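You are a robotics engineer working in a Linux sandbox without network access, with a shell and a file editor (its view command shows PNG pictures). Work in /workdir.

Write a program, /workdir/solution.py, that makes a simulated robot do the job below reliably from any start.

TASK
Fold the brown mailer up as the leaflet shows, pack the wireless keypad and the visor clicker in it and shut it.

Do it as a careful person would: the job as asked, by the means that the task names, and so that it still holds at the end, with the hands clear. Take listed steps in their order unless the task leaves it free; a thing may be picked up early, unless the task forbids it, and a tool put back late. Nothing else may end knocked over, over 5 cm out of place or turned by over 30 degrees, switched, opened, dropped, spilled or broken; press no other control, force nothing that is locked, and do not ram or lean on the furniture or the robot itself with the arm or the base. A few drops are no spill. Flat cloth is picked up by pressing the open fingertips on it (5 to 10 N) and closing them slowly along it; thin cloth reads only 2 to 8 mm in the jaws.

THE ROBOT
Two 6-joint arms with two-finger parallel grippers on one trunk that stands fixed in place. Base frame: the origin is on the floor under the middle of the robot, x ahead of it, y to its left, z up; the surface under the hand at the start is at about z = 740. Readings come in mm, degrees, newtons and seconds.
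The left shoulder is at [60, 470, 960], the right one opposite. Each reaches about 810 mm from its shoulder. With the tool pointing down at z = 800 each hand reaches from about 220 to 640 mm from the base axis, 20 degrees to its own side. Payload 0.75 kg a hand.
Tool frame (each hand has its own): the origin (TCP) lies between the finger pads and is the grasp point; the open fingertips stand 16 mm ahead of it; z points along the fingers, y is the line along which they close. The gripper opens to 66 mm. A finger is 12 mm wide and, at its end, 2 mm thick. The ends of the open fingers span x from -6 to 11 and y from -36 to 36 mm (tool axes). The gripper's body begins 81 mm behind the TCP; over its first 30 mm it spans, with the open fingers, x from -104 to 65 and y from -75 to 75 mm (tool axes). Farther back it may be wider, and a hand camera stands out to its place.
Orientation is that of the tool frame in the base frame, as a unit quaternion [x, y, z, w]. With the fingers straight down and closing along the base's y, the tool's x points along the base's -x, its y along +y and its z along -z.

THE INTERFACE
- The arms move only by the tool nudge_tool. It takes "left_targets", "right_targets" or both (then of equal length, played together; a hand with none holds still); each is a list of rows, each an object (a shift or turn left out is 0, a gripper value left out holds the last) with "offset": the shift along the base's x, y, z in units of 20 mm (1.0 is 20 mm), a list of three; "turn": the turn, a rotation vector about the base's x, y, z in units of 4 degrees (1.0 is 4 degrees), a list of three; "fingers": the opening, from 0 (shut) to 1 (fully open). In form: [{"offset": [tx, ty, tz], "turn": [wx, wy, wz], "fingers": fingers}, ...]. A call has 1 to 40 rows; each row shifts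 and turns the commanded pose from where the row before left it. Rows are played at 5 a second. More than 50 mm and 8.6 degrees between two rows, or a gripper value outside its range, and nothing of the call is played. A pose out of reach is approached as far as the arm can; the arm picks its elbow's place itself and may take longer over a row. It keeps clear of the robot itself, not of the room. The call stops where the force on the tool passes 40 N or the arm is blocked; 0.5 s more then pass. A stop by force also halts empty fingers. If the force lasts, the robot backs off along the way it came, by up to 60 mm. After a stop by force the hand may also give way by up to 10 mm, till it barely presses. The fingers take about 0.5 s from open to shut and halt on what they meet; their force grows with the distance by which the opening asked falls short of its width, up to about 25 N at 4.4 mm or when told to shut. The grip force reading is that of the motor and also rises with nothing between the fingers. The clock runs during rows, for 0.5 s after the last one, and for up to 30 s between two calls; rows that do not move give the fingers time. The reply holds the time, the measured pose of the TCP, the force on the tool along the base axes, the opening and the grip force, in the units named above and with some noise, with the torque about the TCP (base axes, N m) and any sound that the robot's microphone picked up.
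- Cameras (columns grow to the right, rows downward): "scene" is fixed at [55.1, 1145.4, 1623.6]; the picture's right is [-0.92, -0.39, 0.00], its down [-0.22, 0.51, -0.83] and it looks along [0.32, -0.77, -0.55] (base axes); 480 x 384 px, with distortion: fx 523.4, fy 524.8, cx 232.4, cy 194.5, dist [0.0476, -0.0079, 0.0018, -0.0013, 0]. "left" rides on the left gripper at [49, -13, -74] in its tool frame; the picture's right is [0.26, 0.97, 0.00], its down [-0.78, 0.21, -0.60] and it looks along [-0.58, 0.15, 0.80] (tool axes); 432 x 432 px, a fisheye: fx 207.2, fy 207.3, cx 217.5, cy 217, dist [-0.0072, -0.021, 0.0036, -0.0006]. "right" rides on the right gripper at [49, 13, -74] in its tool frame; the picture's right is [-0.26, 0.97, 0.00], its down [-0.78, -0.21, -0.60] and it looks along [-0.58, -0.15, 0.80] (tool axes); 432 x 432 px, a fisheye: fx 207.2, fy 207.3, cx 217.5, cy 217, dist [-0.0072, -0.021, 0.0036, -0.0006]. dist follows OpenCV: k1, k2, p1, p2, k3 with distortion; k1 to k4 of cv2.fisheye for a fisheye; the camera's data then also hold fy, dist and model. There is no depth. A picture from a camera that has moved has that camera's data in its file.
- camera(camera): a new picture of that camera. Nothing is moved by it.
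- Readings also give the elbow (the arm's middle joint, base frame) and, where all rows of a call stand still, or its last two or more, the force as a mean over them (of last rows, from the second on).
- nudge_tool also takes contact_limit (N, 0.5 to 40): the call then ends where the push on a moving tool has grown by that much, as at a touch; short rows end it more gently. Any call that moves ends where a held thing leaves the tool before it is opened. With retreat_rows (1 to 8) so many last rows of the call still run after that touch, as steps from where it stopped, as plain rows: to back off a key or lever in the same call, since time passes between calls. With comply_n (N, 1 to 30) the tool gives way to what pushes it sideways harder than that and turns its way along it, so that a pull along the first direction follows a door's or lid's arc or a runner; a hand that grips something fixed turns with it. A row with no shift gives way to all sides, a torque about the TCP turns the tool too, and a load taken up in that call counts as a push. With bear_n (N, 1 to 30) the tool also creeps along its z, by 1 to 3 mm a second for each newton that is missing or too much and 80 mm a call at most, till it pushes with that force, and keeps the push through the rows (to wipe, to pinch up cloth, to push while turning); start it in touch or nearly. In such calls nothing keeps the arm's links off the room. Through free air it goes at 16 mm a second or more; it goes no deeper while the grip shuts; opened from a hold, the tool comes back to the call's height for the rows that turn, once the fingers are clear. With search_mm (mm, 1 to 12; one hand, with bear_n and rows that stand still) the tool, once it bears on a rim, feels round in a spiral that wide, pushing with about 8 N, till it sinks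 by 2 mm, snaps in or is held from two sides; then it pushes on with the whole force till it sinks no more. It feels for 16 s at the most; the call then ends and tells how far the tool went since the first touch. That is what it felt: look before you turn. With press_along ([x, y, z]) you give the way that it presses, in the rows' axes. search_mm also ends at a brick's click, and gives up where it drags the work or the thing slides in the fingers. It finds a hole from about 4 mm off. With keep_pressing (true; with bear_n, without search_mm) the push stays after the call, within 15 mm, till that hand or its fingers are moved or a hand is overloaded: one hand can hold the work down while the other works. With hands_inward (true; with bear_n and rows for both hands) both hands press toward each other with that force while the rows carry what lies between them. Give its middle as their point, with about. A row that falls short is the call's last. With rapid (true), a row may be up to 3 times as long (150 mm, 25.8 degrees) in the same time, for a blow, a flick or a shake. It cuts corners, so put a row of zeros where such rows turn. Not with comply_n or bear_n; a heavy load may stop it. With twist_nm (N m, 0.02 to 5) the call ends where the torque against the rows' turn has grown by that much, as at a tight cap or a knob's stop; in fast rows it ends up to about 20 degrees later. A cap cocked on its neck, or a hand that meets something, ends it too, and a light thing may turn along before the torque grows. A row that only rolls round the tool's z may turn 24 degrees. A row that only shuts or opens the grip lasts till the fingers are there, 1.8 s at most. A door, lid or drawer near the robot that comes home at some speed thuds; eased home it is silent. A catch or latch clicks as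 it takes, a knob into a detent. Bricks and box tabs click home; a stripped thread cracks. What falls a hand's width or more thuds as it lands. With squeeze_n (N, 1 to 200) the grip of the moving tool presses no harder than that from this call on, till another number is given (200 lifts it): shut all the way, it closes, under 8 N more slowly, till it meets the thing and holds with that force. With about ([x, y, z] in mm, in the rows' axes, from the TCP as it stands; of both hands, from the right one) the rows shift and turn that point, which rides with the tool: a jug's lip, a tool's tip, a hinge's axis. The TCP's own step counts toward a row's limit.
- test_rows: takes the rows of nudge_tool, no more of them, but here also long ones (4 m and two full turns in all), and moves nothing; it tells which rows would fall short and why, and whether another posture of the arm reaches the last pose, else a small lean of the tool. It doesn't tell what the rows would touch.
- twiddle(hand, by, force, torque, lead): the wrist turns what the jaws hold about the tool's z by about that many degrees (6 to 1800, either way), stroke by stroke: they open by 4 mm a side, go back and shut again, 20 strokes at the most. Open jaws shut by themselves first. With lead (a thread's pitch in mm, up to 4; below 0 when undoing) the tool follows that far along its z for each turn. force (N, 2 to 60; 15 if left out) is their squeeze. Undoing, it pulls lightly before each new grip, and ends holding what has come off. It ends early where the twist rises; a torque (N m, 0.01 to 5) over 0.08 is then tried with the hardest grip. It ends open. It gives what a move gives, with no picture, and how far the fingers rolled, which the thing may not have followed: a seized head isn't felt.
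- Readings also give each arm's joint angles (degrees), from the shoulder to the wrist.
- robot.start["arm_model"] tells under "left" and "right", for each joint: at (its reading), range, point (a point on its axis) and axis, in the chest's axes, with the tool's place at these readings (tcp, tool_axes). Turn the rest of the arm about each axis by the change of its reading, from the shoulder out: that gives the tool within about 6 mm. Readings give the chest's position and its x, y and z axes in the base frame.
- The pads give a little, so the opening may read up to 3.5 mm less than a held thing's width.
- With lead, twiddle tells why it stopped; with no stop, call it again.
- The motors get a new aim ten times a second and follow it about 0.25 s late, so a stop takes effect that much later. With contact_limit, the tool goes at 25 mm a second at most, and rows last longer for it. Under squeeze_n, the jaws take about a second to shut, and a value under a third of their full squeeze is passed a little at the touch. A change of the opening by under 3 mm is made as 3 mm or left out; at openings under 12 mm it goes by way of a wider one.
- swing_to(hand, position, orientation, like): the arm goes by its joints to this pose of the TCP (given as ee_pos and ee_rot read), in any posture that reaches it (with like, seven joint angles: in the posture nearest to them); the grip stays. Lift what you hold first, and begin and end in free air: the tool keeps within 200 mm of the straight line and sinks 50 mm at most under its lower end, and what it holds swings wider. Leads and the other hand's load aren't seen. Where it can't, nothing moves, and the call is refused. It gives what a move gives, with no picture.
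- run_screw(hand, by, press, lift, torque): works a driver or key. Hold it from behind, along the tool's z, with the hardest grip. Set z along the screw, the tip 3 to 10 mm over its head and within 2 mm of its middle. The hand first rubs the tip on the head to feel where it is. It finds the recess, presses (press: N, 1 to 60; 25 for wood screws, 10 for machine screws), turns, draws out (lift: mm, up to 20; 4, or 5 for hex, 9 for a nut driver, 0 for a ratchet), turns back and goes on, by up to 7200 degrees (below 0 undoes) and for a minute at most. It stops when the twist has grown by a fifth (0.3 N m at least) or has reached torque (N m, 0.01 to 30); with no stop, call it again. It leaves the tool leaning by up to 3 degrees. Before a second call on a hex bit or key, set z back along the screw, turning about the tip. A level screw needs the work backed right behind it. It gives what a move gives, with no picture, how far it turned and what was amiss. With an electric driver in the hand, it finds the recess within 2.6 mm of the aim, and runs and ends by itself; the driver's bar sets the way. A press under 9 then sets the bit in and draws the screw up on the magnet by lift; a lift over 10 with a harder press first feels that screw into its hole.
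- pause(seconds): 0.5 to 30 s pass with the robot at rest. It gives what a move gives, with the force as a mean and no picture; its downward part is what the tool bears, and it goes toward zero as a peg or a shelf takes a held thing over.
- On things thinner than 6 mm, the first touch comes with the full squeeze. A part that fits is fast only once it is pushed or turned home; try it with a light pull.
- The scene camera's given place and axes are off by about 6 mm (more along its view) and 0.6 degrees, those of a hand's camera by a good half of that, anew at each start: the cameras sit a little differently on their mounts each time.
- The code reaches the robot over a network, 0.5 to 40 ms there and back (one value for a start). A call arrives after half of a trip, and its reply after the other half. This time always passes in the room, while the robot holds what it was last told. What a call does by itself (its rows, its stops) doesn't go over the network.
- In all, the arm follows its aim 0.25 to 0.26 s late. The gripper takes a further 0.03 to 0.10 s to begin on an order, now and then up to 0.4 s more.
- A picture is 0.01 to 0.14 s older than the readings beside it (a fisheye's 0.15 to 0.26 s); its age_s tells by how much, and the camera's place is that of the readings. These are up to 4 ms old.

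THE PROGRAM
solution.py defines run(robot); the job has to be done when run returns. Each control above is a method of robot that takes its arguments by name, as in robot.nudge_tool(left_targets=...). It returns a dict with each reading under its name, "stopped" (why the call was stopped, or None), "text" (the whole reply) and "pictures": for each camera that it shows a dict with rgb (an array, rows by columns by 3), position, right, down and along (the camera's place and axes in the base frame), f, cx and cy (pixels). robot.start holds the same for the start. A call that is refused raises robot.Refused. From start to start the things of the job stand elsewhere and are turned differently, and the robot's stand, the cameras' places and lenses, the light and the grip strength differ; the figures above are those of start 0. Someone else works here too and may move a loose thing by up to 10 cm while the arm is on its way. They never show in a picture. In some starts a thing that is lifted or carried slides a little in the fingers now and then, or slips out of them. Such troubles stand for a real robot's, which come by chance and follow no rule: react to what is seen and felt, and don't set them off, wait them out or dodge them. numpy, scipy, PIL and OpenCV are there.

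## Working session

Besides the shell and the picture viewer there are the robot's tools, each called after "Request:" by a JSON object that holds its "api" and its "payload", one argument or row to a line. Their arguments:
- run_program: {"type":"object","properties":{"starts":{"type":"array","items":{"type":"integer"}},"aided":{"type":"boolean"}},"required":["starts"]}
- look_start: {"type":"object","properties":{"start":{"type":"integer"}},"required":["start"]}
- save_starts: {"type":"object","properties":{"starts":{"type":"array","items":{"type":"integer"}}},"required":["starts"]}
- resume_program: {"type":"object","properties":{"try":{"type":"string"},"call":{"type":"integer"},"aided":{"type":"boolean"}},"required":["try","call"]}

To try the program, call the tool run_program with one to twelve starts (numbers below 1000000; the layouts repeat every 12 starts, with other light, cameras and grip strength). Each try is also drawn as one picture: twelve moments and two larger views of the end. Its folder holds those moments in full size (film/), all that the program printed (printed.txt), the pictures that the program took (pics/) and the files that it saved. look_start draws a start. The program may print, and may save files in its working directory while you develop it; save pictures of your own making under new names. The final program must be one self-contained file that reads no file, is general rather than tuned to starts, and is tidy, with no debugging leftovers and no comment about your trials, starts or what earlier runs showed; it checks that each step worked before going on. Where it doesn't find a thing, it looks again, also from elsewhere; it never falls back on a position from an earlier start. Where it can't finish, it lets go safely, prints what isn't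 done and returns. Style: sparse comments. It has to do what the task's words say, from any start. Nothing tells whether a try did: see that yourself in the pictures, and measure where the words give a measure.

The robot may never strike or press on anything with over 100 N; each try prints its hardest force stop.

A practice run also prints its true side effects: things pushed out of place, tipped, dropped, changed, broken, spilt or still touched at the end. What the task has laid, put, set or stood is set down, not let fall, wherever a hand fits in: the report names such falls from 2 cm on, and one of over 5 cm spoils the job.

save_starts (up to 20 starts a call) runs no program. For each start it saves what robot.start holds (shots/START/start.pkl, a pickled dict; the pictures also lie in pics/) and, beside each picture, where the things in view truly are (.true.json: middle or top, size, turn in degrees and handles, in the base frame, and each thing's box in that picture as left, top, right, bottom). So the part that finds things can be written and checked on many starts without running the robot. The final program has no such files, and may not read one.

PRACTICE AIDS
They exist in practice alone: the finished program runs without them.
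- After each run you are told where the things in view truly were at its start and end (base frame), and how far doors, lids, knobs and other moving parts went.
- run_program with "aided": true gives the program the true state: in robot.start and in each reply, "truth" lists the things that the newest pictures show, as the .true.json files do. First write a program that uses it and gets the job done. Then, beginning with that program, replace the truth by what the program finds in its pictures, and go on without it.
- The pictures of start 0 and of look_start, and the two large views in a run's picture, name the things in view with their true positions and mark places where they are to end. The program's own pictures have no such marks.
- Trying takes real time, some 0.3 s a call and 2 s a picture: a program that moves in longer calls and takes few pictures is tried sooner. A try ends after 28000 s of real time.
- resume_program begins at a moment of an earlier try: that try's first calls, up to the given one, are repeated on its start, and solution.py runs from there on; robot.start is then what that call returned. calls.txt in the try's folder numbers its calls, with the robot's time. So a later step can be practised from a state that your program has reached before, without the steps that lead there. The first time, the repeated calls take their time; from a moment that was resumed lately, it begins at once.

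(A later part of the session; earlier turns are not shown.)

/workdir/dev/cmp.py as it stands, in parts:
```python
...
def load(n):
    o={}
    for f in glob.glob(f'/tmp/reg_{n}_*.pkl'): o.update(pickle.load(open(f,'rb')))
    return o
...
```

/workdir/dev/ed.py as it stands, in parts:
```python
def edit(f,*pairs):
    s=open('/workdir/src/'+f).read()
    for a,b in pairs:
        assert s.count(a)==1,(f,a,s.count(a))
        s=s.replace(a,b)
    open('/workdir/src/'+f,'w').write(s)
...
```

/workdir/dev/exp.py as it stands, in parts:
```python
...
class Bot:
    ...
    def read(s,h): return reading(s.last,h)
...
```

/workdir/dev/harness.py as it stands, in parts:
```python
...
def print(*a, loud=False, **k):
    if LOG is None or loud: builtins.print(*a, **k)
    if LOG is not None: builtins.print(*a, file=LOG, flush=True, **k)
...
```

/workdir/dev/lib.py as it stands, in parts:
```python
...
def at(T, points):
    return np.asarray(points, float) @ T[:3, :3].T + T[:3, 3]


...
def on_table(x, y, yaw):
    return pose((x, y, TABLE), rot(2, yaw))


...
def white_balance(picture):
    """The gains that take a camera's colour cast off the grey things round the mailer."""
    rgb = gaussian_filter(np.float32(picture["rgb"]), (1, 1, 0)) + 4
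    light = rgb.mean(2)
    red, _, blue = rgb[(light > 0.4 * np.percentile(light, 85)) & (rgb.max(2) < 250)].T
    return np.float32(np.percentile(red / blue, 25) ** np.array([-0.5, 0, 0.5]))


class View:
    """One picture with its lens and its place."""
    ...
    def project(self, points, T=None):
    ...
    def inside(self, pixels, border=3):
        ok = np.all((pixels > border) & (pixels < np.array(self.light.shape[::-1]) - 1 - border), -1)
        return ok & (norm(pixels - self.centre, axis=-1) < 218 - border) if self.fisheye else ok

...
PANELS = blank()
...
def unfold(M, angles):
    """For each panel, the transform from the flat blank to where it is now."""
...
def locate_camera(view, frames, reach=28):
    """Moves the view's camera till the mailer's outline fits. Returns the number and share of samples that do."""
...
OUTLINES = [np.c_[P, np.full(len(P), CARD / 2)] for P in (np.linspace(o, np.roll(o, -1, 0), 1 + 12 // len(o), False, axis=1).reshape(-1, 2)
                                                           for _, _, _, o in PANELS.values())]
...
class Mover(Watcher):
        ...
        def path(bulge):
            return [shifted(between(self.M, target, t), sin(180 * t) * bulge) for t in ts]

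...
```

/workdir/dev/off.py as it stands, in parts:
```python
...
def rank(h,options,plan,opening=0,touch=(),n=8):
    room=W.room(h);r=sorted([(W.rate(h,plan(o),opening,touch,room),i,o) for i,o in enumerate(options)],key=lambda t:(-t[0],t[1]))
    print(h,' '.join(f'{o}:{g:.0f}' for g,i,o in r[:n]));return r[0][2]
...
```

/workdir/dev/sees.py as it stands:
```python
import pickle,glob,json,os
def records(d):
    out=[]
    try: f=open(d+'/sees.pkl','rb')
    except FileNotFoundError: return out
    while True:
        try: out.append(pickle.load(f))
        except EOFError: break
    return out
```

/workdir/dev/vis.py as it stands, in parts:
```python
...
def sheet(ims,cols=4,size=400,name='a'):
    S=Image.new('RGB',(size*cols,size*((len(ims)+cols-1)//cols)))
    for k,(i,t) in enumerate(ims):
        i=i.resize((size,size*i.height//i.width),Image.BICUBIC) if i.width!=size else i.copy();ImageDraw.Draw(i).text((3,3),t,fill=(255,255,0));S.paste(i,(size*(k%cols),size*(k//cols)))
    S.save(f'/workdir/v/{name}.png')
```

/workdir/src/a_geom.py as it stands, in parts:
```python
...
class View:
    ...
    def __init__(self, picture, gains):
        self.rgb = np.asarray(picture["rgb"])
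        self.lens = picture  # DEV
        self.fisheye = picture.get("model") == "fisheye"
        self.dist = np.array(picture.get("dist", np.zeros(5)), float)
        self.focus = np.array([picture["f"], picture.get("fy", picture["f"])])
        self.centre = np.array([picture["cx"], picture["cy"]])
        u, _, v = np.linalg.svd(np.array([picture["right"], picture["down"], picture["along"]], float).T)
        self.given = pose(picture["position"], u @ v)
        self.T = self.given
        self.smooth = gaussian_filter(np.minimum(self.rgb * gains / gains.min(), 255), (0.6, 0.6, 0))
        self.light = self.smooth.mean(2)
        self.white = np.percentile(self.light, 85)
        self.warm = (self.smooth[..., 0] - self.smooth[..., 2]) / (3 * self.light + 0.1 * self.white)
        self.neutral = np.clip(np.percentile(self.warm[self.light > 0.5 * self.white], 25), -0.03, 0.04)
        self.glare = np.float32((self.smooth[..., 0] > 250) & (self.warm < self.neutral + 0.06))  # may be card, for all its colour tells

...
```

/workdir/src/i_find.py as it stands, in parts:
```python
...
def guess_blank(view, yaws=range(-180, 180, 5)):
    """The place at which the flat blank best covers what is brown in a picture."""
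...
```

```bash
cd /workdir; python3 dev/cmp.py wb | tail -60; cat src/g_world.py
```

```text
079_start108 946 check_wings tuck -1->-22 0.54
079_start110 1030 tuck tuck 25->4 0.68
079_start113 386 ear front -1->9 0.68
079_start116 1015 wing Rwing 35->4 0.75
079_start118 841 side_wall Rtop+ 75->75 Router 38->38 mm 39->39 yaw 7->7 0.22
080_start130 1230 check_wings tuck -21->-21 0.58
082_start133 1256 check_wings tuck -3->-20 0.61
082_start134 362 ear front 31->31 0.63
082_start134 836 side_wall Louter -17->-17 0.62
082_start136 384 front_wall front -1->28 0.56
082_start143 1653 curl_side Ltop+ -43->0 0.68
082_start143 1923 recover Lwing -89->-21 0.59
082_start143 1932 recover Lwing -92->2 0.64
082_start143 1950 hold_box Lwing -89->-91 0.60
082_start143 2020 recover Lwing -90->-3 0.55
082_start143 2028 recover Lwing -92->2 0.63
082_start143 2041 hold_box Lwing -92->-90 0.60
082_start143 2117 recover Lwing -90->-3 0.57
082_start143 2126 recover Lwing -92->2 0.65
082_start143 2138 hold_box Lwing -92->-92 0.57
082_start143 2210 recover Lwing -88->-1 0.57
082_start143 2219 recover Lwing -92->2 0.65
082_start143 2234 hold_box Lwing -92->-92 0.62
082_start143 2312 recover Lwing -89->-17 0.59
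082_start143 2321 recover Lwing -93->2 0.67
082_start143 2334 hold_box Lwing -93->-93 0.58
bad [42, 35] of 1613 cpu 951
mm         n=1613 median [0.9 0.9] p95 [1.9 2. ] max [39. 39.]
yaw        n=1613 median [0.3 0.3] p95 [0.9 0.9] max [7. 7.]
back       n= 233 median [0.5 0.5] p95 [1.2 1.2] max [3. 3.]
back ear   n= 304 median [1. 1.] p95 [3.3 3.3] max [28. 29.]
front      n= 224 median [0.8 0.7] p95 [7.9 9.3] max [31. 31.]
front ear  n= 236 median [1.2 1.2] p95 [4.4 4.5] max [15. 15.]
outer      n= 298 median [1. 1.] p95 [3.9 3.9] max [38. 38.]
top+       n= 155 median [4.6 4.2] p95 [10.2 10.1] max [75. 75.]
lid        n= 294 median [2. 2.] p95 [3.9 4. ] max [8. 8.]
wing       n=  76 median [1.9 1.8] p95 [92.5 90.1] max [93. 93.]
tuck       n= 103 median [2.8 2.9] p95 [ 9.  10.7] max [25. 22.]


# ---------------------------------------------------- moving in free air

PLATE_X, PLATE_Z = 188.0, 850.0
PARK = np.array([25, 5, 95, 0, 75, 25.0])
LOOKOUTS = np.array([(235, -40, 225), (85, -88, 245)], float)  # the right hand's, in the mailer's frame


class World:
    """What is known of the table top, and ways through it."""

    def __init__(self, hands):
        self.hands = hands
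        self.M, self.angles = None, {}
        self.obstacles = {}
        self.last_seen = {}
        self.contents = {}  # the packed items' poses in the mailer's frame
        self.spot = None  # where the mailer belongs, once it has been brought there

    def frames(self, **more):
        return unfold(self.M, {**self.angles, **more})

    def room(self, hand, other=None):
        """A function that gives the clearance of a posture from the furniture and the other arm."""
        mate = self.hands[OTHER[hand]]
        fixed = list(self.obstacles.values()) + (arm_parts(mate, mate.goal) if other is None else other)
        fixed += [(BLOCKS[name], self.M @ place) for name, place in self.contents.items()]
        points = surface(fixed)

        def clearance(parts):
            P = surface(parts)
            plate = np.maximum(P[:, 0] - PLATE_X, P[:, 2] - PLATE_Z).min()
            return min(plate, surface(parts[2:])[:, 2].min() - TABLE, gap_to(parts, points), gap_to(fixed, P))

        return clearance

    def lookout(self, hand, k=0):
        """A posture from which a hand's camera sees the whole mailer."""
        arm, room, card = self.hands[hand], self.room(hand), card_points(self.frames())
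        for shift in ((0, 0, 0), (0, -30, 10), (35, 0, 10), (30, -40, 30), (-40, -40, 30)) * (self.spot is not None):
            eye, middle = at(self.M, np.array([LOOKOUTS[k] + shift, (70, -33, 0)]) * (SIDE[hand], 1, 1))
            q = arm.solve(pose(eye, aim(middle - eye, (0, 1, 0))), 4)
            if q is not None and min(room(arm_parts(arm, q, 66)), gap_to(arm_parts(arm, q, 66), card)) > 22:
                return q
        return PARK

    def clearance(self, hand):
        """A function that gives the clearance of a posture from everything."""
        arm, room, card = self.hands[hand], self.room(hand), card_points(self.frames())

        def clearance(q):
            parts = arm_parts(arm, q)
            return min(room(parts), gap_to(parts, card), surface(parts[:2])[:, 2].min() - TABLE)

        return clearance

    def way_out(self, hand, q, margin=14.0):
        """Postures that lead from one in a tight place to one with room, by the roomiest of some straight ways."""
        arm, clearance = self.hands[hand], self.clearance(hand)
        T, best, most = arm.pose_at(q), [q], min(clearance(q), 0) - 3
        for up, back, x, y in product((1, 0), (0, 1), (0, -0.35, 0.35), (0, -0.5, -1.1, 0.4)) if clearance(q) < margin else ():
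            way, path, gaps = up * UP - back * T[:3, 2] + self.M[:3, :2] @ (x, y), [q], []
            for far in range(8, 130, 8) if way.any() else ():
                path.append(arm.solve(shifted(T, far * unit(way))))
                gaps.append(-np.inf if path[-1] is None else clearance(path[-1]))
                worth = min(np.add(gaps, 3.0 * 0.5 ** np.arange(len(gaps)))) - far / 60
                if worth < most or path[-1] is None:
                    break
                if gaps[-1] > margin + 3:
                    best, most = path, worth
                    break
        return best

    def route(self, hand, start, q, margin):
        """Postures that lead to one through free air, or None. Two trees of them grow till they meet."""
        arm, clearance = self.hands[hand], self.clearance(hand)

        def apart(a, b):
            return np.abs((b - a) * (9, 9, 7, 3, 4, 2)).sum()

        def free(a, b):
            n = int(apart(a, b) / 14) + 1
            for t in sorted(np.arange(1, n + 1) / n, key=lambda t: (t * 8) % 1):
                p = a + t * (b - a)
                if clearance(p) < min([margin] + [gap - 2 + 0.15 * apart(p, end) for end, gap in ends]):
                    return False
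            return True

        def near(q):
            T = arm.pose_at(q)
            way = rng.uniform(0, 90) * UP - rng.uniform(0, 70) * T[:3, 2] + rng.normal(0, min(tries * 1.5, 45), 3)
            return arm.solve(shifted(T, way * rng.choice((0.4, 1))))

        rng, ends = np.random.default_rng(0), [(end, clearance(end)) for end in (start, q)]
        if free(start, q):
            return [q]
        forth, back = [[start]], [[q]]
        for tries in range(160):
            mine, theirs = (forth, back) if tries % 2 == 0 else (back, forth)
            branch = mine[rng.integers(len(mine))]
            via = near(branch[-1])
            if via is not None and tries > 12 and rng.random() < 0.4:
                via += rng.random() * (PARK - via) * (1, 1, 1, 1, 1, 0)
            if via is not None and free(branch[-1], via):
                mine.append(branch + [via])
                link = next((other for other in theirs[:1] + theirs[:0:-1][:5] if free(via, other[-1])), None)
                if link:
                    return (mine[-1] + link[::-1] if mine is forth else link + mine[-1][::-1])[1:]
        return None

    def travel(self, hand, q, margin=14.0, still=0):
        H, arm = self.hands, self.hands[hand]
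        arm.lag += 0.25 * (LAG - arm.lag)
        out, into = [arm.goal], [q]
        route = self.route(hand, arm.goal, q, margin) or self.route(hand, arm.goal, q, 7.0)
        if not route:
            out, into = self.way_out(hand, arm.goal), self.way_out(hand, q)[::-1]
            route = self.route(hand, out[-1], into[0], 10.0) or self.route(hand, out[-1], into[0], 1.0)
        if not route:
            raise Trouble(f"the {hand} hand finds no free way")
        legs = [H.arc(hand, b, a) + [b] for a, b in zip(out[-1:] + route, route)]  # a row at rest keeps a corner from being cut
        H.run({hand: out[1:] + sum(legs, []) + into[1:]}, still)
        if arm.lost:
            H.swing(hand, q)
```

```bash
cd /workdir; cat > dev/rank.py <<'E'
from vis import *
import pickle,sys
rows=[]
for s in range(int(sys.argv[1]),int(sys.argv[2])):
    d=f'/workdir/shots/{s}/pics'
    if not os.path.exists(d): continue
    T=json.load(open(d+'/000_scene.true.json'));m=[t for t in T['things'] if t['name']=='brown mailer'][0]
    M=on_table(*m['centre'][:2],m['yaw']);fr=unfold(M,{});row=dict(s=s)
    P=np.vstack([at(fr[n],o) for n,o in zip(PANELS,OUTLINES)])
    for cam in ('scene','left','right'):
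        p=json.load(open(f'{d}/000_{cam}.json'));p['rgb']=np.array(Image.open(f'{d}/000_{cam}.png').convert('RGB'))
        g=white_balance(p);v=View(p,g);c=cam[0]
        cover=np.zeros(v.light.shape,np.uint8)
        for o in np.split(np.int32(16*v.project(P)),np.cumsum([len(o) for o in OUTLINES])[:-1]): cv2.fillPoly(cover,[o],1,shift=4)
        core=cv2.erode(cover,np.ones((9,9),np.uint8))>0
        ring=(cv2.dilate(cover,np.ones((41,41),np.uint8))>0)&~(cv2.dilate(cover,np.ones((21,21),np.uint8))>0)
        ok=v.inside(np.stack(np.meshgrid(np.arange(v.light.shape[1]),np.arange(v.light.shape[0])),-1).astype(float))
        core&=ok;ring&=ok
        row[c+'cast']=float(np.log(g[2]/g[0]));row[c+'white']=float(v.white)
        gray=np.float32(p['rgb']).mean(2);row[c+'noise']=float(np.median(np.abs(gray-cv2.blur(gray,(3,3)))[ok]))
        if core.sum()>500:
            row[c+'warm']=float(np.percentile(v.warm[core],40)-np.median(v.warm[ring]));row[c+'glare']=float((v.smooth[...,0][core]>250).mean());row[c+'light']=float(np.median(v.light[core]));row[c+'tab']=float(np.median(v.light[ring]))
    rows.append(row)
pickle.dump(rows,open('/tmp/rank.pkl','wb'))
keys=[k for k in ('cast','white','noise','warm','glare','light','tab')]
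for c in 'slr':
    for k in keys:
        v=sorted((r[c+k],r['s']) for r in rows if c+k in r)
        print(c,k,'low',[(s,round(x,2)) for x,s in v[:4]],'med',round(v[len(v)//2][0],2),'high',[(s,round(x,2)) for x,s in v[-4:]])
E
timeout 500 python3 dev/rank.py 200 300
```

```text
s cast low [(266, -0.23), (233, -0.12), (268, -0.12), (267, -0.11)] med 0.01 high [(287, 0.15), (278, 0.15), (220, 0.17), (221, 0.17)]
s white low [(218, 112.84), (299, 116.47), (213, 131.78), (252, 134.57)] med 173.1 high [(226, 210.38), (281, 210.7), (269, 210.91), (233, 219.72)]
s noise low [(213, 0.56), (273, 0.56), (279, 0.56), (265, 0.59)] med 0.96 high [(282, 1.63), (263, 1.78), (287, 1.78), (236, 1.93)]
s warm low [(203, -0.01), (227, 0.0), (239, 0.1), (233, 0.12)] med 0.13 high [(251, 0.14), (299, 0.14), (213, 0.14), (284, 0.14)]
s glare low [(200, 0.0), (201, 0.0), (202, 0.0), (203, 0.0)] med 0.0 high [(223, 0.05), (225, 0.12), (247, 0.41), (233, 0.73)]
s light low [(227, 97.56), (299, 98.77), (218, 106.05), (284, 119.81)] med 158.14 high [(274, 196.96), (220, 199.44), (247, 203.98), (233, 217.76)]
s tab low [(273, 57.26), (287, 68.82), (203, 71.37), (215, 74.71)] med 149.61 high [(205, 203.15), (226, 204.23), (293, 204.46), (233, 211.16)]
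l cast low [(285, -0.12), (240, -0.1), (200, -0.1), (297, -0.09)] med 0.05 high [(278, 0.19), (225, 0.19), (223, 0.2), (202, 0.21)]
l white low [(252, 128.67), (212, 136.86), (257, 141.98), (287, 142.02)] med 170.94 high [(282, 211.46), (270, 217.01), (225, 218.51), (285, 241.96)]
l noise low [(223, 0.56), (250, 0.56), (263, 0.56), (214, 0.59)] med 0.96 high [(229, 1.67), (201, 1.7), (238, 1.7), (208, 1.74)]
l warm low [(285, 0.05), (223, 0.1), (225, 0.12), (204, 0.12)] med 0.13 high [(284, 0.14), (287, 0.14), (215, 0.14), (244, 0.14)]
l glare low [(201, 0.0), (203, 0.0), (204, 0.0), (208, 0.0)] med 0.0 high [(220, 0.05), (223, 0.15), (225, 0.19), (285, 0.92)]
l light low [(252, 121.67), (287, 122.89), (212, 128.68), (215, 128.84)] med 158.45 high [(258, 196.22), (270, 197.14), (220, 197.98), (285, 239.68)]
l tab low [(212, 83.68), (260, 91.07), (296, 108.54), (280, 116.1)] med 152.7 high [(297, 204.9), (258, 210.82), (225, 214.34), (285, 254.12)]
r cast low [(277, -0.12), (201, -0.09), (255, -0.09), (285, -0.09)] med 0.03 high [(223, 0.13), (278, 0.15), (226, 0.15), (251, 0.16)]
r white low [(295, 134.57), (217, 135.66), (237, 142.3), (213, 144.69)] med 181.9 high [(298, 226.23), (210, 231.58), (226, 234.32), (233, 253.48)]
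r noise low [(233, 0.44), (223, 0.52), (245, 0.52), (228, 0.56)] med 0.89 high [(208, 1.48), (264, 1.56), (265, 1.56), (258, 1.59)]
r warm low [(233, 0.04), (226, 0.09), (223, 0.1), (200, 0.1)] med 0.13 high [(215, 0.13), (299, 0.13), (217, 0.13), (213, 0.13)]
r glare low [(201, 0.0), (202, 0.0), (203, 0.0), (205, 0.0)] med 0.0 high [(298, 0.67), (226, 0.68), (210, 0.69), (233, 0.88)]
r light low [(215, 119.04), (217, 123.29), (237, 126.4), (299, 131.69)] med 167.0 high [(298, 215.85), (210, 221.23), (226, 222.46), (233, 243.72)]
r tab low [(238, 121.71), (237, 123.08), (254, 124.33), (266, 125.96)] med 163.0 high [(241, 213.63), (285, 214.51), (210, 224.48), (233, 254.69)]
```

```bash
cd /workdir; cat > /tmp/s.py <<'E'
import sys;sys.path.insert(0,'/workdir/dev')
from vis import *
ims=[(Image.open(f'/workdir/shots/{s}/pics/000_{c}.png').convert('RGB'),f'{s} {c}') for s,c in ((233,'scene'),(233,'right'),(233,'left'),(285,'left'),(285,'scene'),(210,'right'),(226,'right'),(298,'right'),(247,'scene'),(225,'left'),(299,'scene'),(203,'scene'))]
sheet(ims,4,380)
E
python3 /tmp/s.py
```

```text
(no output)
```

View /workdir/v/a.png

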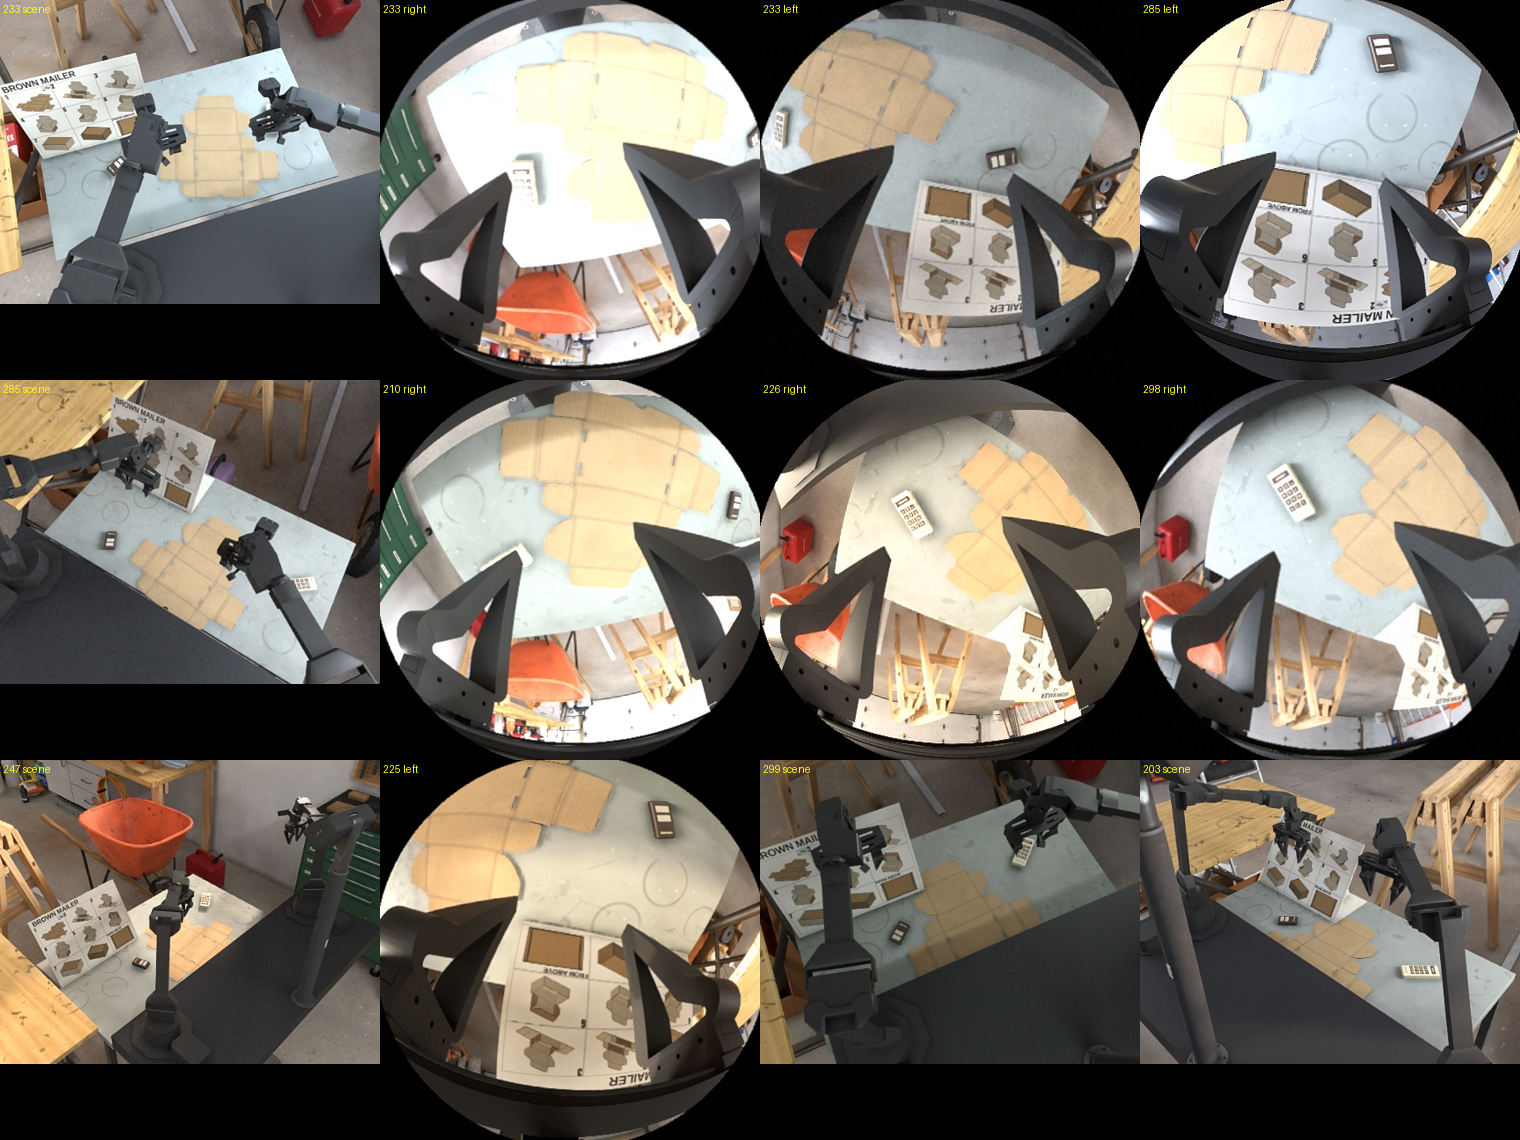

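```bash
cd /workdir; cat > dev/t40.py <<'E'
from vis import *
import sys
tot=[]
for s,c in ((233,'scene'),(233,'right'),(233,'left'),(285,'left'),(285,'right'),(210,'right'),(226,'right'),(298,'right'),(247,'scene'),(225,'left'),(299,'scene'),(223,'left'),(223,'right'),(200,'right'),(220,'left'),(218,'scene')):
    d=f'/workdir/shots/{s}/pics'
    T=json.load(open(d+'/000_scene.true.json'));m=[t for t in T['things'] if t['name']=='brown mailer'][0]
    fr=unfold(on_table(*m['centre'][:2],m['yaw']),{})
    p=json.load(open(f'{d}/000_{c}.json'));p['rgb']=np.array(Image.open(f'{d}/000_{c}.png').convert('RGB'))
    v=View(p,white_balance(p));g=guess_blank(v);n,sh=locate_camera(v,fr)
    print(s,c,n,round(sh,2),'guess',round(g[0],2),np.round(np.array(g[1])-(*m['centre'][:2],m['yaw'])),'neutral',round(float(v.neutral),3))
    tot.append((Image.fromarray(np.uint8(np.clip((v.warm-v.neutral+.03)/.2,0,1)*255)).convert('RGB'),f'{s} {c}'))
sheet(tot,4,300)
E
timeout 500 python3 dev/t40.py; cat src/i_find.py
```

```text
233 scene 263 0.92 guess 0.75 [ 3. -1.  1.] neutral 0.007
233 right 126 0.85 guess 0.03 [-317. -129.  161.] neutral 0.0
233 left 159 0.89 guess 0.64 [11. -9.  1.] neutral -0.0
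285 left 93 0.9 guess 0.06 [299. 158.  -6.] neutral -0.0
285 right 165 0.8 guess 0.58 [-29.   6.   4.] neutral -0.001
210 right 260 0.95 guess 0.56 [ -3. -24.   1.] neutral 0.0
226 right 208 0.77 guess 0.37 [-2. 15.  5.] neutral -0.0
298 right 218 0.8 guess 0.6 [-2. 23.  5.] neutral 0.0
247 scene 155 0.95 guess 0.58 [29.  3. -1.] neutral 0.001
225 left 117 0.84 guess 0.33 [ -5. -18.  -1.] neutral 0.001
299 scene 203 0.77 guess 0.64 [ 0. 17. -2.] neutral 0.003
223 left 162 0.93 guess 0.45 [-11.  -5.  -1.] neutral 0.002
223 right 144 0.83 guess 0.37 [13. -5. -1.] neutral 0.001
200 right 177 0.88 guess 0.44 [-22.  -6.   1.] neutral 0.0
220 left 171 0.87 guess 0.6 [-1. 16. -2.] neutral 0.002
218 scene 295 0.97 guess 0.88 [-5. -2.  0.] neutral 0.001


# ------------------------------------------------ finding things on the table

CELL = 4.0
GRID_X, GRID_Y = np.arange(40, 1100, CELL), np.arange(-720, 900, CELL)
GRID = np.stack(np.meshgrid(GRID_X, GRID_Y, [TABLE], indexing="ij"), -1)[:, :, 0]
LEAFLET = Solid((0, -210, 210, -97, 97), (265, -210, 210, -3, 3), step=20.0)
ROUND_LEAFLET = Solid((0, -218, 218, -105, 105), (273, -218, 218, -9, 9), step=20.0)

# Size, and the print on the top face as patches of (x, y, width, length, grey).
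ITEMS = {"clicker": ((40, 72, 17), [(0, 0, 39, 71, 0.25), (0, 21.5, 27, 12.5, 0.9), (0, 5, 27, 12.5, 0.9), (0, -23, 27, 5, 0.63)]),
         "keypad": ((46, 114, 18), [(0, 0, 46, 114, 1.0), (0, 45.5, 30, 5, 0.75), (0, -39, 35, 12, 0.22), (0, -39, 22, 5.5, 0.7)]
                    + [(x, y, *key) for x in (-12.5, 0, 12.5) for y in (26.7, 11.7, -3.3, -18.3)
                       for key in ((10, 11, 0.22), (4.5, 6.5, 0.75))])}
LEAST_LIKENESS = 0.73
MIDDLE_OF_KEYS = {"clicker": 13.25, "keypad": 4.2}


def from_above(view, layer, points, dark=0.36):
    """A layer of a picture at points in the room, and where the picture shows them."""
    pixels = view.project(points)
    steep = unit(view.T[:3, 3] - points)[..., 2] > 0.3
    return view.sample(layer, pixels), view.inside(pixels, 6) & steep & (view.sample(view.light, pixels) > dark * view.white)


def patch(x, y, radius, cell, z=0.0):
    steps = np.arange(-radius, radius + 0.1, cell)
    return np.stack(np.meshgrid(x + steps, y + steps, [TABLE + z], indexing="ij"), -1)[:, :, 0]


def correlate(image, kernel):
    return cv2.filter2D(image.astype(np.float32), -1, kernel.astype(np.float32), borderType=cv2.BORDER_CONSTANT)


def middle_value(layers, seen):
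    """The median over the pictures that show each point, and how many do."""
    count = np.sum(seen, 0)
    ranked = np.sort(np.where(seen, layers, 1e6), 0)
    low, high = [np.take_along_axis(ranked, np.maximum(k, 0)[None], 0)[0] for k in ((count - 1) // 2, count // 2)]
    return (low + high) / 2 * (count > 0), count


def guess_blank(view, yaws=range(-180, 180, 5)):
    """The place at which the flat blank best covers what is brown in a picture."""
    warm, seen = from_above(view, view.warm, GRID[::2, ::2])
    brown = np.where(seen, np.clip((warm - np.percentile(warm[seen], 30)) / 0.06 - 1, -1, 1), 0)
    brown *= 1 - 0.7 * from_above(view, view.glare, GRID[::2, ::2])[0]
    best = (-np.inf, None)
    for yaw in yaws:
        shape = np.zeros((81, 81), np.uint8)
        for _, _, _, outline in PANELS.values():
            cv2.fillConvexPoly(shape, (outline @ rot(2, yaw)[:2, :2].T / (2 * CELL) + 40.5)[:, ::-1].astype(int), 1)
        kernel = 1.7 * shape - 0.7 * cv2.dilate(shape, np.ones((7, 7)))
        score = correlate(brown, kernel) * (norm(GRID[::2, ::2, :2], axis=2) < 650)
        i, j = np.unravel_index(score.argmax(), score.shape)
        best = max(best, (score[i, j] / np.abs(kernel).sum(), (GRID_X[2 * i], GRID_Y[2 * j], yaw)))
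    return best


def off_blank(M, points):
    """How far points lie outside the flat blank."""
    xy = at(inv(M), points)[..., :2]
    return -np.max([depth_in(outline, xy) for _, _, _, outline in PANELS.values()], 0)


def find_table(views, M):
    """The outline of the table top, and the place of the leaflet that takes a bite out of it."""
    away, tints, seens = off_blank(M, GRID), [], []
    for view in views:
        tint, seen = from_above(view, np.log(view.smooth + 5) @ np.float32([1, -1.5, 0.5]), GRID)
        ring = seen & (away > 12) & (away < 60)
        if ring.sum() > 200:
            tints.append(tint - np.median(tint[ring]))
            seens.append(seen)
    tint, count = middle_value(tints, seens)
    free = cv2.morphologyEx(((np.abs(tint) < 0.026) & (count > 0)).astype(np.uint8), cv2.MORPH_OPEN, np.ones((5, 5)))
    labels = cv2.connectedComponents(free)[1]
    free = np.isin(labels, labels[(away < 30) & (labels > 0)])
    corners = GRID[free][:, :2]
    outline = corners[ConvexHull(corners).vertices]
    free |= away < 10
    bite = ~free & (depth_in(outline, GRID[..., :2]) > 12)
    best, window = (-np.inf, None), patch(0, 0, 260, CELL)
    for yaw in np.arange(-180, 0, 1.5):
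        out = (np.abs(window @ rot(2, yaw))[..., :2] - LEAFLET.high[:2]).max(-1)
        score = correlate(bite, out < 0) + correlate(free, np.where(out < 0, -1.0, out < 20))
        i, j = np.unravel_index(score.argmax(), score.shape)
        best = max(best, (score[i, j], (GRID_X[i], GRID_Y[j], yaw)))
    return outline, on_table(*best[1])


def weigh(view, table, things, middle):
    """Marks in a half-size picture what must be card and what cannot be. The robot is dark, and counts as neither."""
    pixels = np.stack(np.meshgrid(*[np.arange(0, n, 2) for n in view.light.shape[::-1]]), -1)
    eye, rays = view.T[:3, 3], view.rays(pixels)
    ground = eye + rays * (TABLE - eye[2]) / np.minimum(rays[..., 2:], -1e-6)
    brown = np.clip((view.warm[::2, ::2] - view.neutral - 0.06) / 0.025, -1, 1)
    lit = cv2.erode(np.uint8(view.light > 0.36 * view.white), np.ones((3, 3)))[::2, ::2]
    view.evidence = np.where(brown > 0, depth_in(table, ground[..., :2]) > 0, lit) * brown * view.inside(pixels)
    view.evidence *= 1 - 0.7 * view.glare[::2, ::2]
    view.evidence *= min(norm(middle - eye) / view.focus[0] / 1.4, 1.2) ** 2  # a view from close by is not to outweigh the others
    for solid, T in things:
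        hidden = cv2.fillConvexPoly(np.zeros(brown.shape), cv2.convexHull(np.int32(view.project(at(T, solid.points)) / 2)), 1)
        view.evidence[(hidden > 0) & ((brown > 0) | (solid is not ROUND_LEAFLET))] = 0


def printed(name, xy, blur):
    """The grey of an item's top face, and of the table round it."""
    grey = np.full(xy.shape[:-1], 0.6)
    for x, y, w, h, tone in ITEMS[name][1]:
        share = np.clip(0.5 - (np.abs(xy - (x, y)) - (w / 2, h / 2)) / (2 * blur), 0, 1).prod(-1)
        grey += share * (tone - grey)
    return grey


def likeness(name, view, place, cell=1.5):
    """How well a picture shows an item's print at a place (x, y, yaw, height), whatever shadows lie on it."""
    P = np.stack(np.meshgrid(*[np.arange(2 - n / 2, n / 2 - 1.9, cell) for n in ITEMS[name][0][:2]], [place[3]]), -1)[:, :, 0]
    light, seen = from_above(view, view.light, at(on_table(*place[:3]), P), 0)
    a, b = [gaussian_filter(grey, 1 / cell) / gaussian_filter(grey, 17 / cell) for grey in (light + 5, printed(name, P[..., :2], 1.5))]
    return np.corrcoef(a.ravel(), b.ravel())[0, 1] if seen.all() and light.std() > 1 else 0.0


def seek_item(name, views, points):
    """The best matches for an item, either way round, in a grid of points at the height of its top."""
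    cell, (w, h, _) = points[1, 0, 0] - points[0, 0, 0], ITEMS[name][0]
    layers, seens = zip(*[from_above(view, view.light / view.white, points, 0.12) for view in views])
    light, count = middle_value(layers, seens)
    found, window = [], patch(0, 0, 72, cell)
    for yaw in range(-180, 180, 8):
        xy = (window @ rot(2, yaw))[..., :2]
        mask = (np.abs(xy) < (w / 2 + 6, h / 2 + 6)).all(-1)
        kernel = printed(name, xy, cell)
        kernel = unit(((kernel - kernel[mask].mean()) * mask).ravel()).reshape(mask.shape)
        spread = correlate(light ** 2, mask) - correlate(light, mask) ** 2 / mask.sum()
        score = correlate(light, kernel) / np.sqrt(np.abs(spread) + 1e-3 * mask.sum()) * (count > 0)
        i, j = np.unravel_index(score.argmax(), score.shape)
        found.append((score[i, j], (*points[i, j, :2], yaw)))
    best = max(found)[1]
    return [best] + [max(f for f in found if low < abs(wrap(f[1][2] - best[2])) <= low + 90)[1] for low in (40, 130)]


def find_item(name, views, around=None, radius=150, raised=0.0):
    """An item's place (x, y, yaw) on the table, or None."""
    z = ITEMS[name][0][2] + raised

    def fitted(first):
        scores = np.array([likeness(name, view, (*first, z), 3) for view in views])
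        best = [views[k] for k in np.argsort(-scores)[:3] if scores[k] >= min(0.8 * scores.max(), scores.max())]
        fit = minimize(lambda x: -np.mean([likeness(name, view, (*x, z)) for view in best]), first, method="Nelder-Mead",
                       options={"initial_simplex": first + 3 * np.tri(4, 3, -1), "xatol": 0.2, "fatol": 0.002})
        return -fit.fun, tuple(fit.x)

    score, place = max(map(fitted, seek_item(name, views, GRID + z * UP if around is None else patch(*around[:2], radius, 2.5, z))))
    turned = (*at(on_table(*place), (0, 2 * MIDDLE_OF_KEYS[name], 0))[:2], place[2] + 180)
    score, place = max((score, place), fitted(turned))
    print('item', name, np.array(place), round(score, 2))  # DEV
    return place if score > LEAST_LIKENESS else None
```

```bash
cd /workdir; python3 - <<'E'
from PIL import Image
import numpy as np
for s,c,pts in ((233,'right',[(280,90),(260,150),(240,210),(330,120),(100,150),(200,220),(330,40)]),(285,'left',[(40,120),(100,60),(170,40),(80,150),(140,110),(250,100)]),(210,'right',[(280,120),(240,200),(280,40),(120,150)]),(226,'right',[(300,120),(250,210),(180,100)]),(299,'scene',[(240,220),(350,160)])):
    a=np.array(Image.open(f'/workdir/shots/{s}/pics/000_{c}.png').convert('RGB')).astype(float)
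    print(s,c,[tuple(int(v) for v in a[y-2:y+3,x-2:x+3].mean((0,1))) for x,y in pts])
E
```

```text
233 right [(254, 254, 224), (254, 254, 218), (254, 254, 221), (254, 254, 220), (254, 254, 254), (254, 254, 254), (215, 229, 232)]
285 left [(255, 255, 235), (254, 253, 217), (253, 233, 199), (253, 246, 206), (243, 254, 254), (217, 235, 248)]
210 right [(254, 236, 185), (254, 234, 182), (195, 168, 126), (219, 232, 223)]
226 right [(242, 199, 146), (254, 222, 159), (215, 208, 185)]
299 scene [(129, 113, 85), (121, 129, 123)]
```

```bash
cd /workdir; python3 - <<'E'
exec(open('dev/ed.py').read())
edit('a_geom.py',('''        self.warm = (self.smooth[..., 0] - self.smooth[..., 2]) / (3 * self.light + 0.1 * self.white)
''','''        red, blue = self.smooth[..., 0], self.smooth[..., 2]
        lost = np.clip((red - 247) / 5, 0, 1) * np.clip(1.5 * blue - red, 0, 1.5 * (255 - blue))  # red that overexposure has cut off
        self.warm = (red + lost - blue) / (3 * self.light + lost + 0.1 * self.white)
'''),('np.float32((self.smooth[..., 0] > 250) &','np.float32((red > 250) &'))
E
python3 dev/mk.py; timeout 500 python3 dev/t40.py
```

```text
233 scene 262 0.91 guess 0.85 [ 3. -1.  1.] neutral 0.007
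233 right 230 0.85 guess 0.43 [11. -9.  1.] neutral 0.0
233 left 159 0.89 guess 0.64 [11. -9.  1.] neutral -0.0
285 left 131 0.83 guess 0.4 [  3. -18.  -1.] neutral -0.0
285 right 163 0.79 guess 0.58 [-29.   6.   4.] neutral -0.001
210 right 253 0.92 guess 0.77 [ -3. -24.   1.] neutral 0.0
226 right 196 0.73 guess 0.54 [-2. 15.  5.] neutral -0.0
298 right 217 0.79 guess 0.63 [-2. 15.  5.] neutral 0.001
247 scene 154 0.94 guess 0.6 [29.  3. -1.] neutral 0.001
225 left 113 0.81 guess 0.37 [ -5. -18.  -1.] neutral 0.001
299 scene 203 0.77 guess 0.64 [ 0. 17. -2.] neutral 0.003
223 left 157 0.9 guess 0.46 [-11.  -5.  -1.] neutral 0.002
223 right 136 0.76 guess 0.41 [  5. -13.   4.] neutral 0.001
200 right 171 0.86 guess 0.54 [-22.  -6.   1.] neutral 0.001
220 left 171 0.87 guess 0.6 [-1. 16. -2.] neutral 0.002
218 scene 295 0.97 guess 0.88 [-5. -2.  0.] neutral 0.001
```

View /workdir/v/a.png

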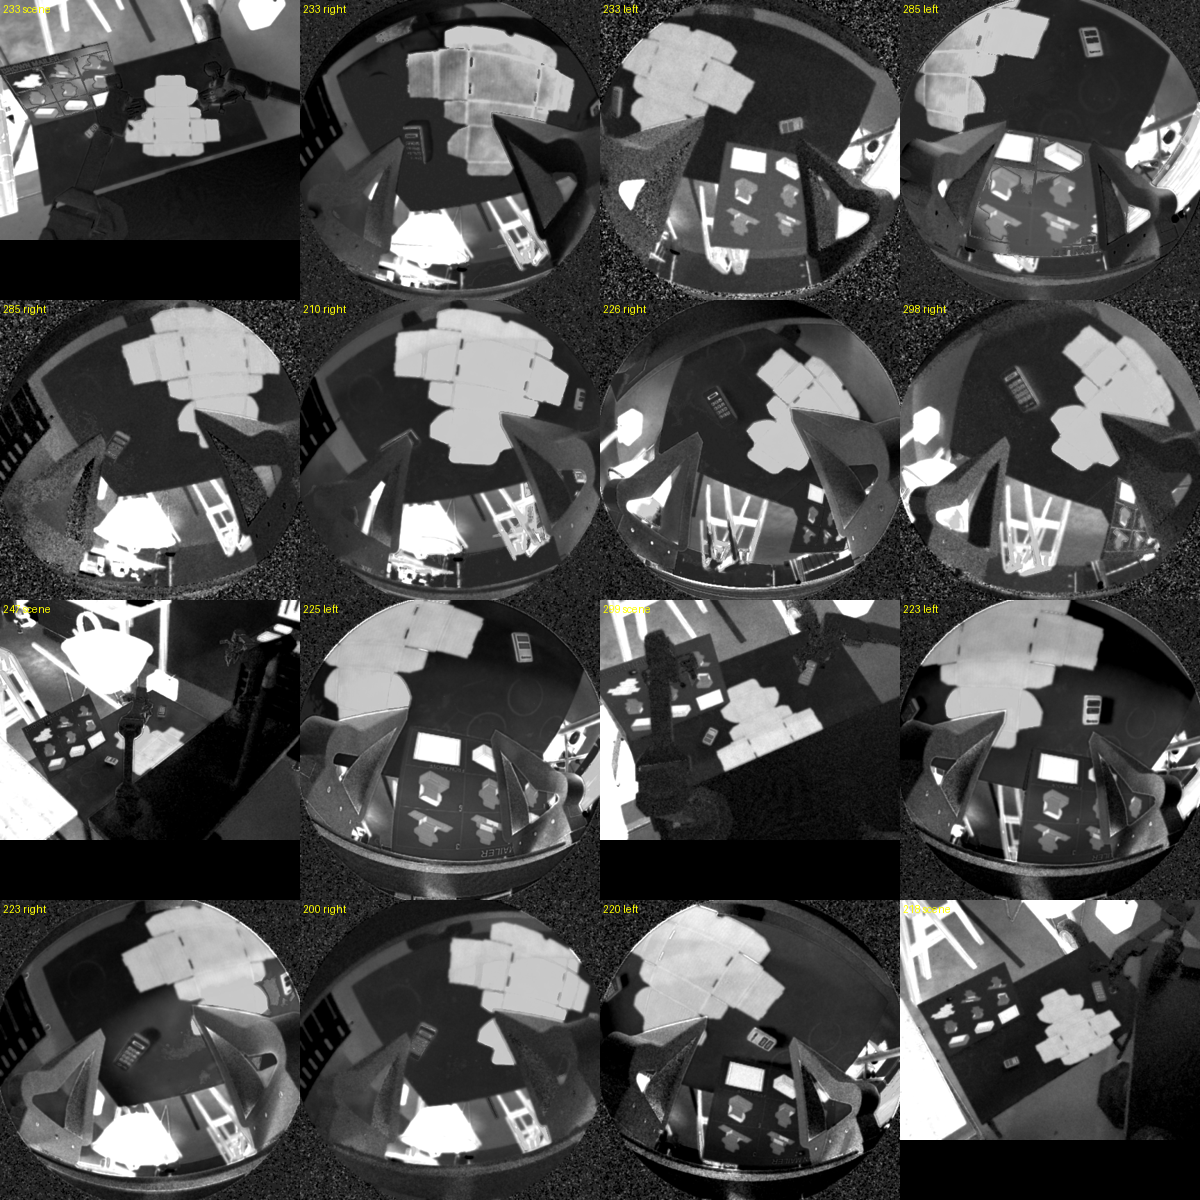

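```bash
cd /workdir; python3 - <<'E'
exec(open('dev/ed.py').read())
edit('a_geom.py',('''        lost = np.clip((red - 247) / 5, 0, 1) * np.clip(1.5 * blue - red, 0, 1.5 * (255 - blue))  # red that overexposure has cut off
''','''        lost = np.clip((red - 247) / 5, 0, 1) * np.clip(1.35 * blue - red, 0, 1.5 * (255 - blue))  # red that overexposure has cut off
'''))
E
python3 dev/mk.py; timeout 500 python3 dev/t40.py | grep -v scene; python3 - <<'E'
exec(open('/workdir/dev/ed.py').read())
edit('a_geom.py',('''np.clip((red - 247) / 5, 0, 1) * np.clip(1.35 * blue - red, 0, 1.5 * (255 - blue))''','''np.clip((red - 235) / 18, 0, 1) * np.clip(1.35 * blue - red, 0, 1.5 * (255 - blue))'''))
E
python3 dev/mk.py; timeout 500 python3 dev/t40.py | grep -v scene
```

```text
233 right 232 0.85 guess 0.32 [11. -9.  1.] neutral 0.0
233 left 159 0.89 guess 0.64 [11. -9.  1.] neutral -0.0
285 left 137 0.88 guess 0.26 [  3. -18.  -1.] neutral -0.0
285 right 165 0.8 guess 0.58 [-29.   6.   4.] neutral -0.001
210 right 253 0.92 guess 0.57 [ -3. -24.   1.] neutral 0.0
226 right 200 0.75 guess 0.37 [-2. 15.  5.] neutral -0.0
298 right 218 0.8 guess 0.6 [-2. 23.  5.] neutral 0.001
225 left 115 0.82 guess 0.34 [ -5. -18.  -1.] neutral 0.001
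223 left 163 0.94 guess 0.45 [-11.  -5.  -1.] neutral 0.002
223 right 133 0.76 guess 0.37 [13. -5. -1.] neutral 0.001
200 right 177 0.88 guess 0.44 [-22.  -6.   1.] neutral 0.001
220 left 171 0.87 guess 0.6 [-1. 16. -2.] neutral 0.002
233 right 234 0.86 guess 0.32 [11. -9.  1.] neutral 0.0
233 left 159 0.89 guess 0.64 [11. -9.  1.] neutral 0.0
285 left 138 0.88 guess 0.25 [  3. -18.  -1.] neutral 0.0
285 right 162 0.79 guess 0.58 [-29.   6.   4.] neutral -0.0
210 right 260 0.95 guess 0.57 [ -3. -24.   1.] neutral 0.001
226 right 202 0.76 guess 0.33 [-2. 15.  5.] neutral 0.0
298 right 212 0.76 guess 0.59 [-2. 23.  5.] neutral 0.002
225 left 112 0.81 guess 0.33 [ -5. -18.  -1.] neutral 0.005
223 left 158 0.91 guess 0.45 [-11.  -5.  -1.] neutral 0.002
223 right 118 0.67 guess 0.34 [13. -5. -1.] neutral 0.002
200 right 177 0.89 guess 0.43 [-22.  -6.   1.] neutral 0.003
220 left 167 0.86 guess 0.6 [-1. 16. -2.] neutral 0.002
```

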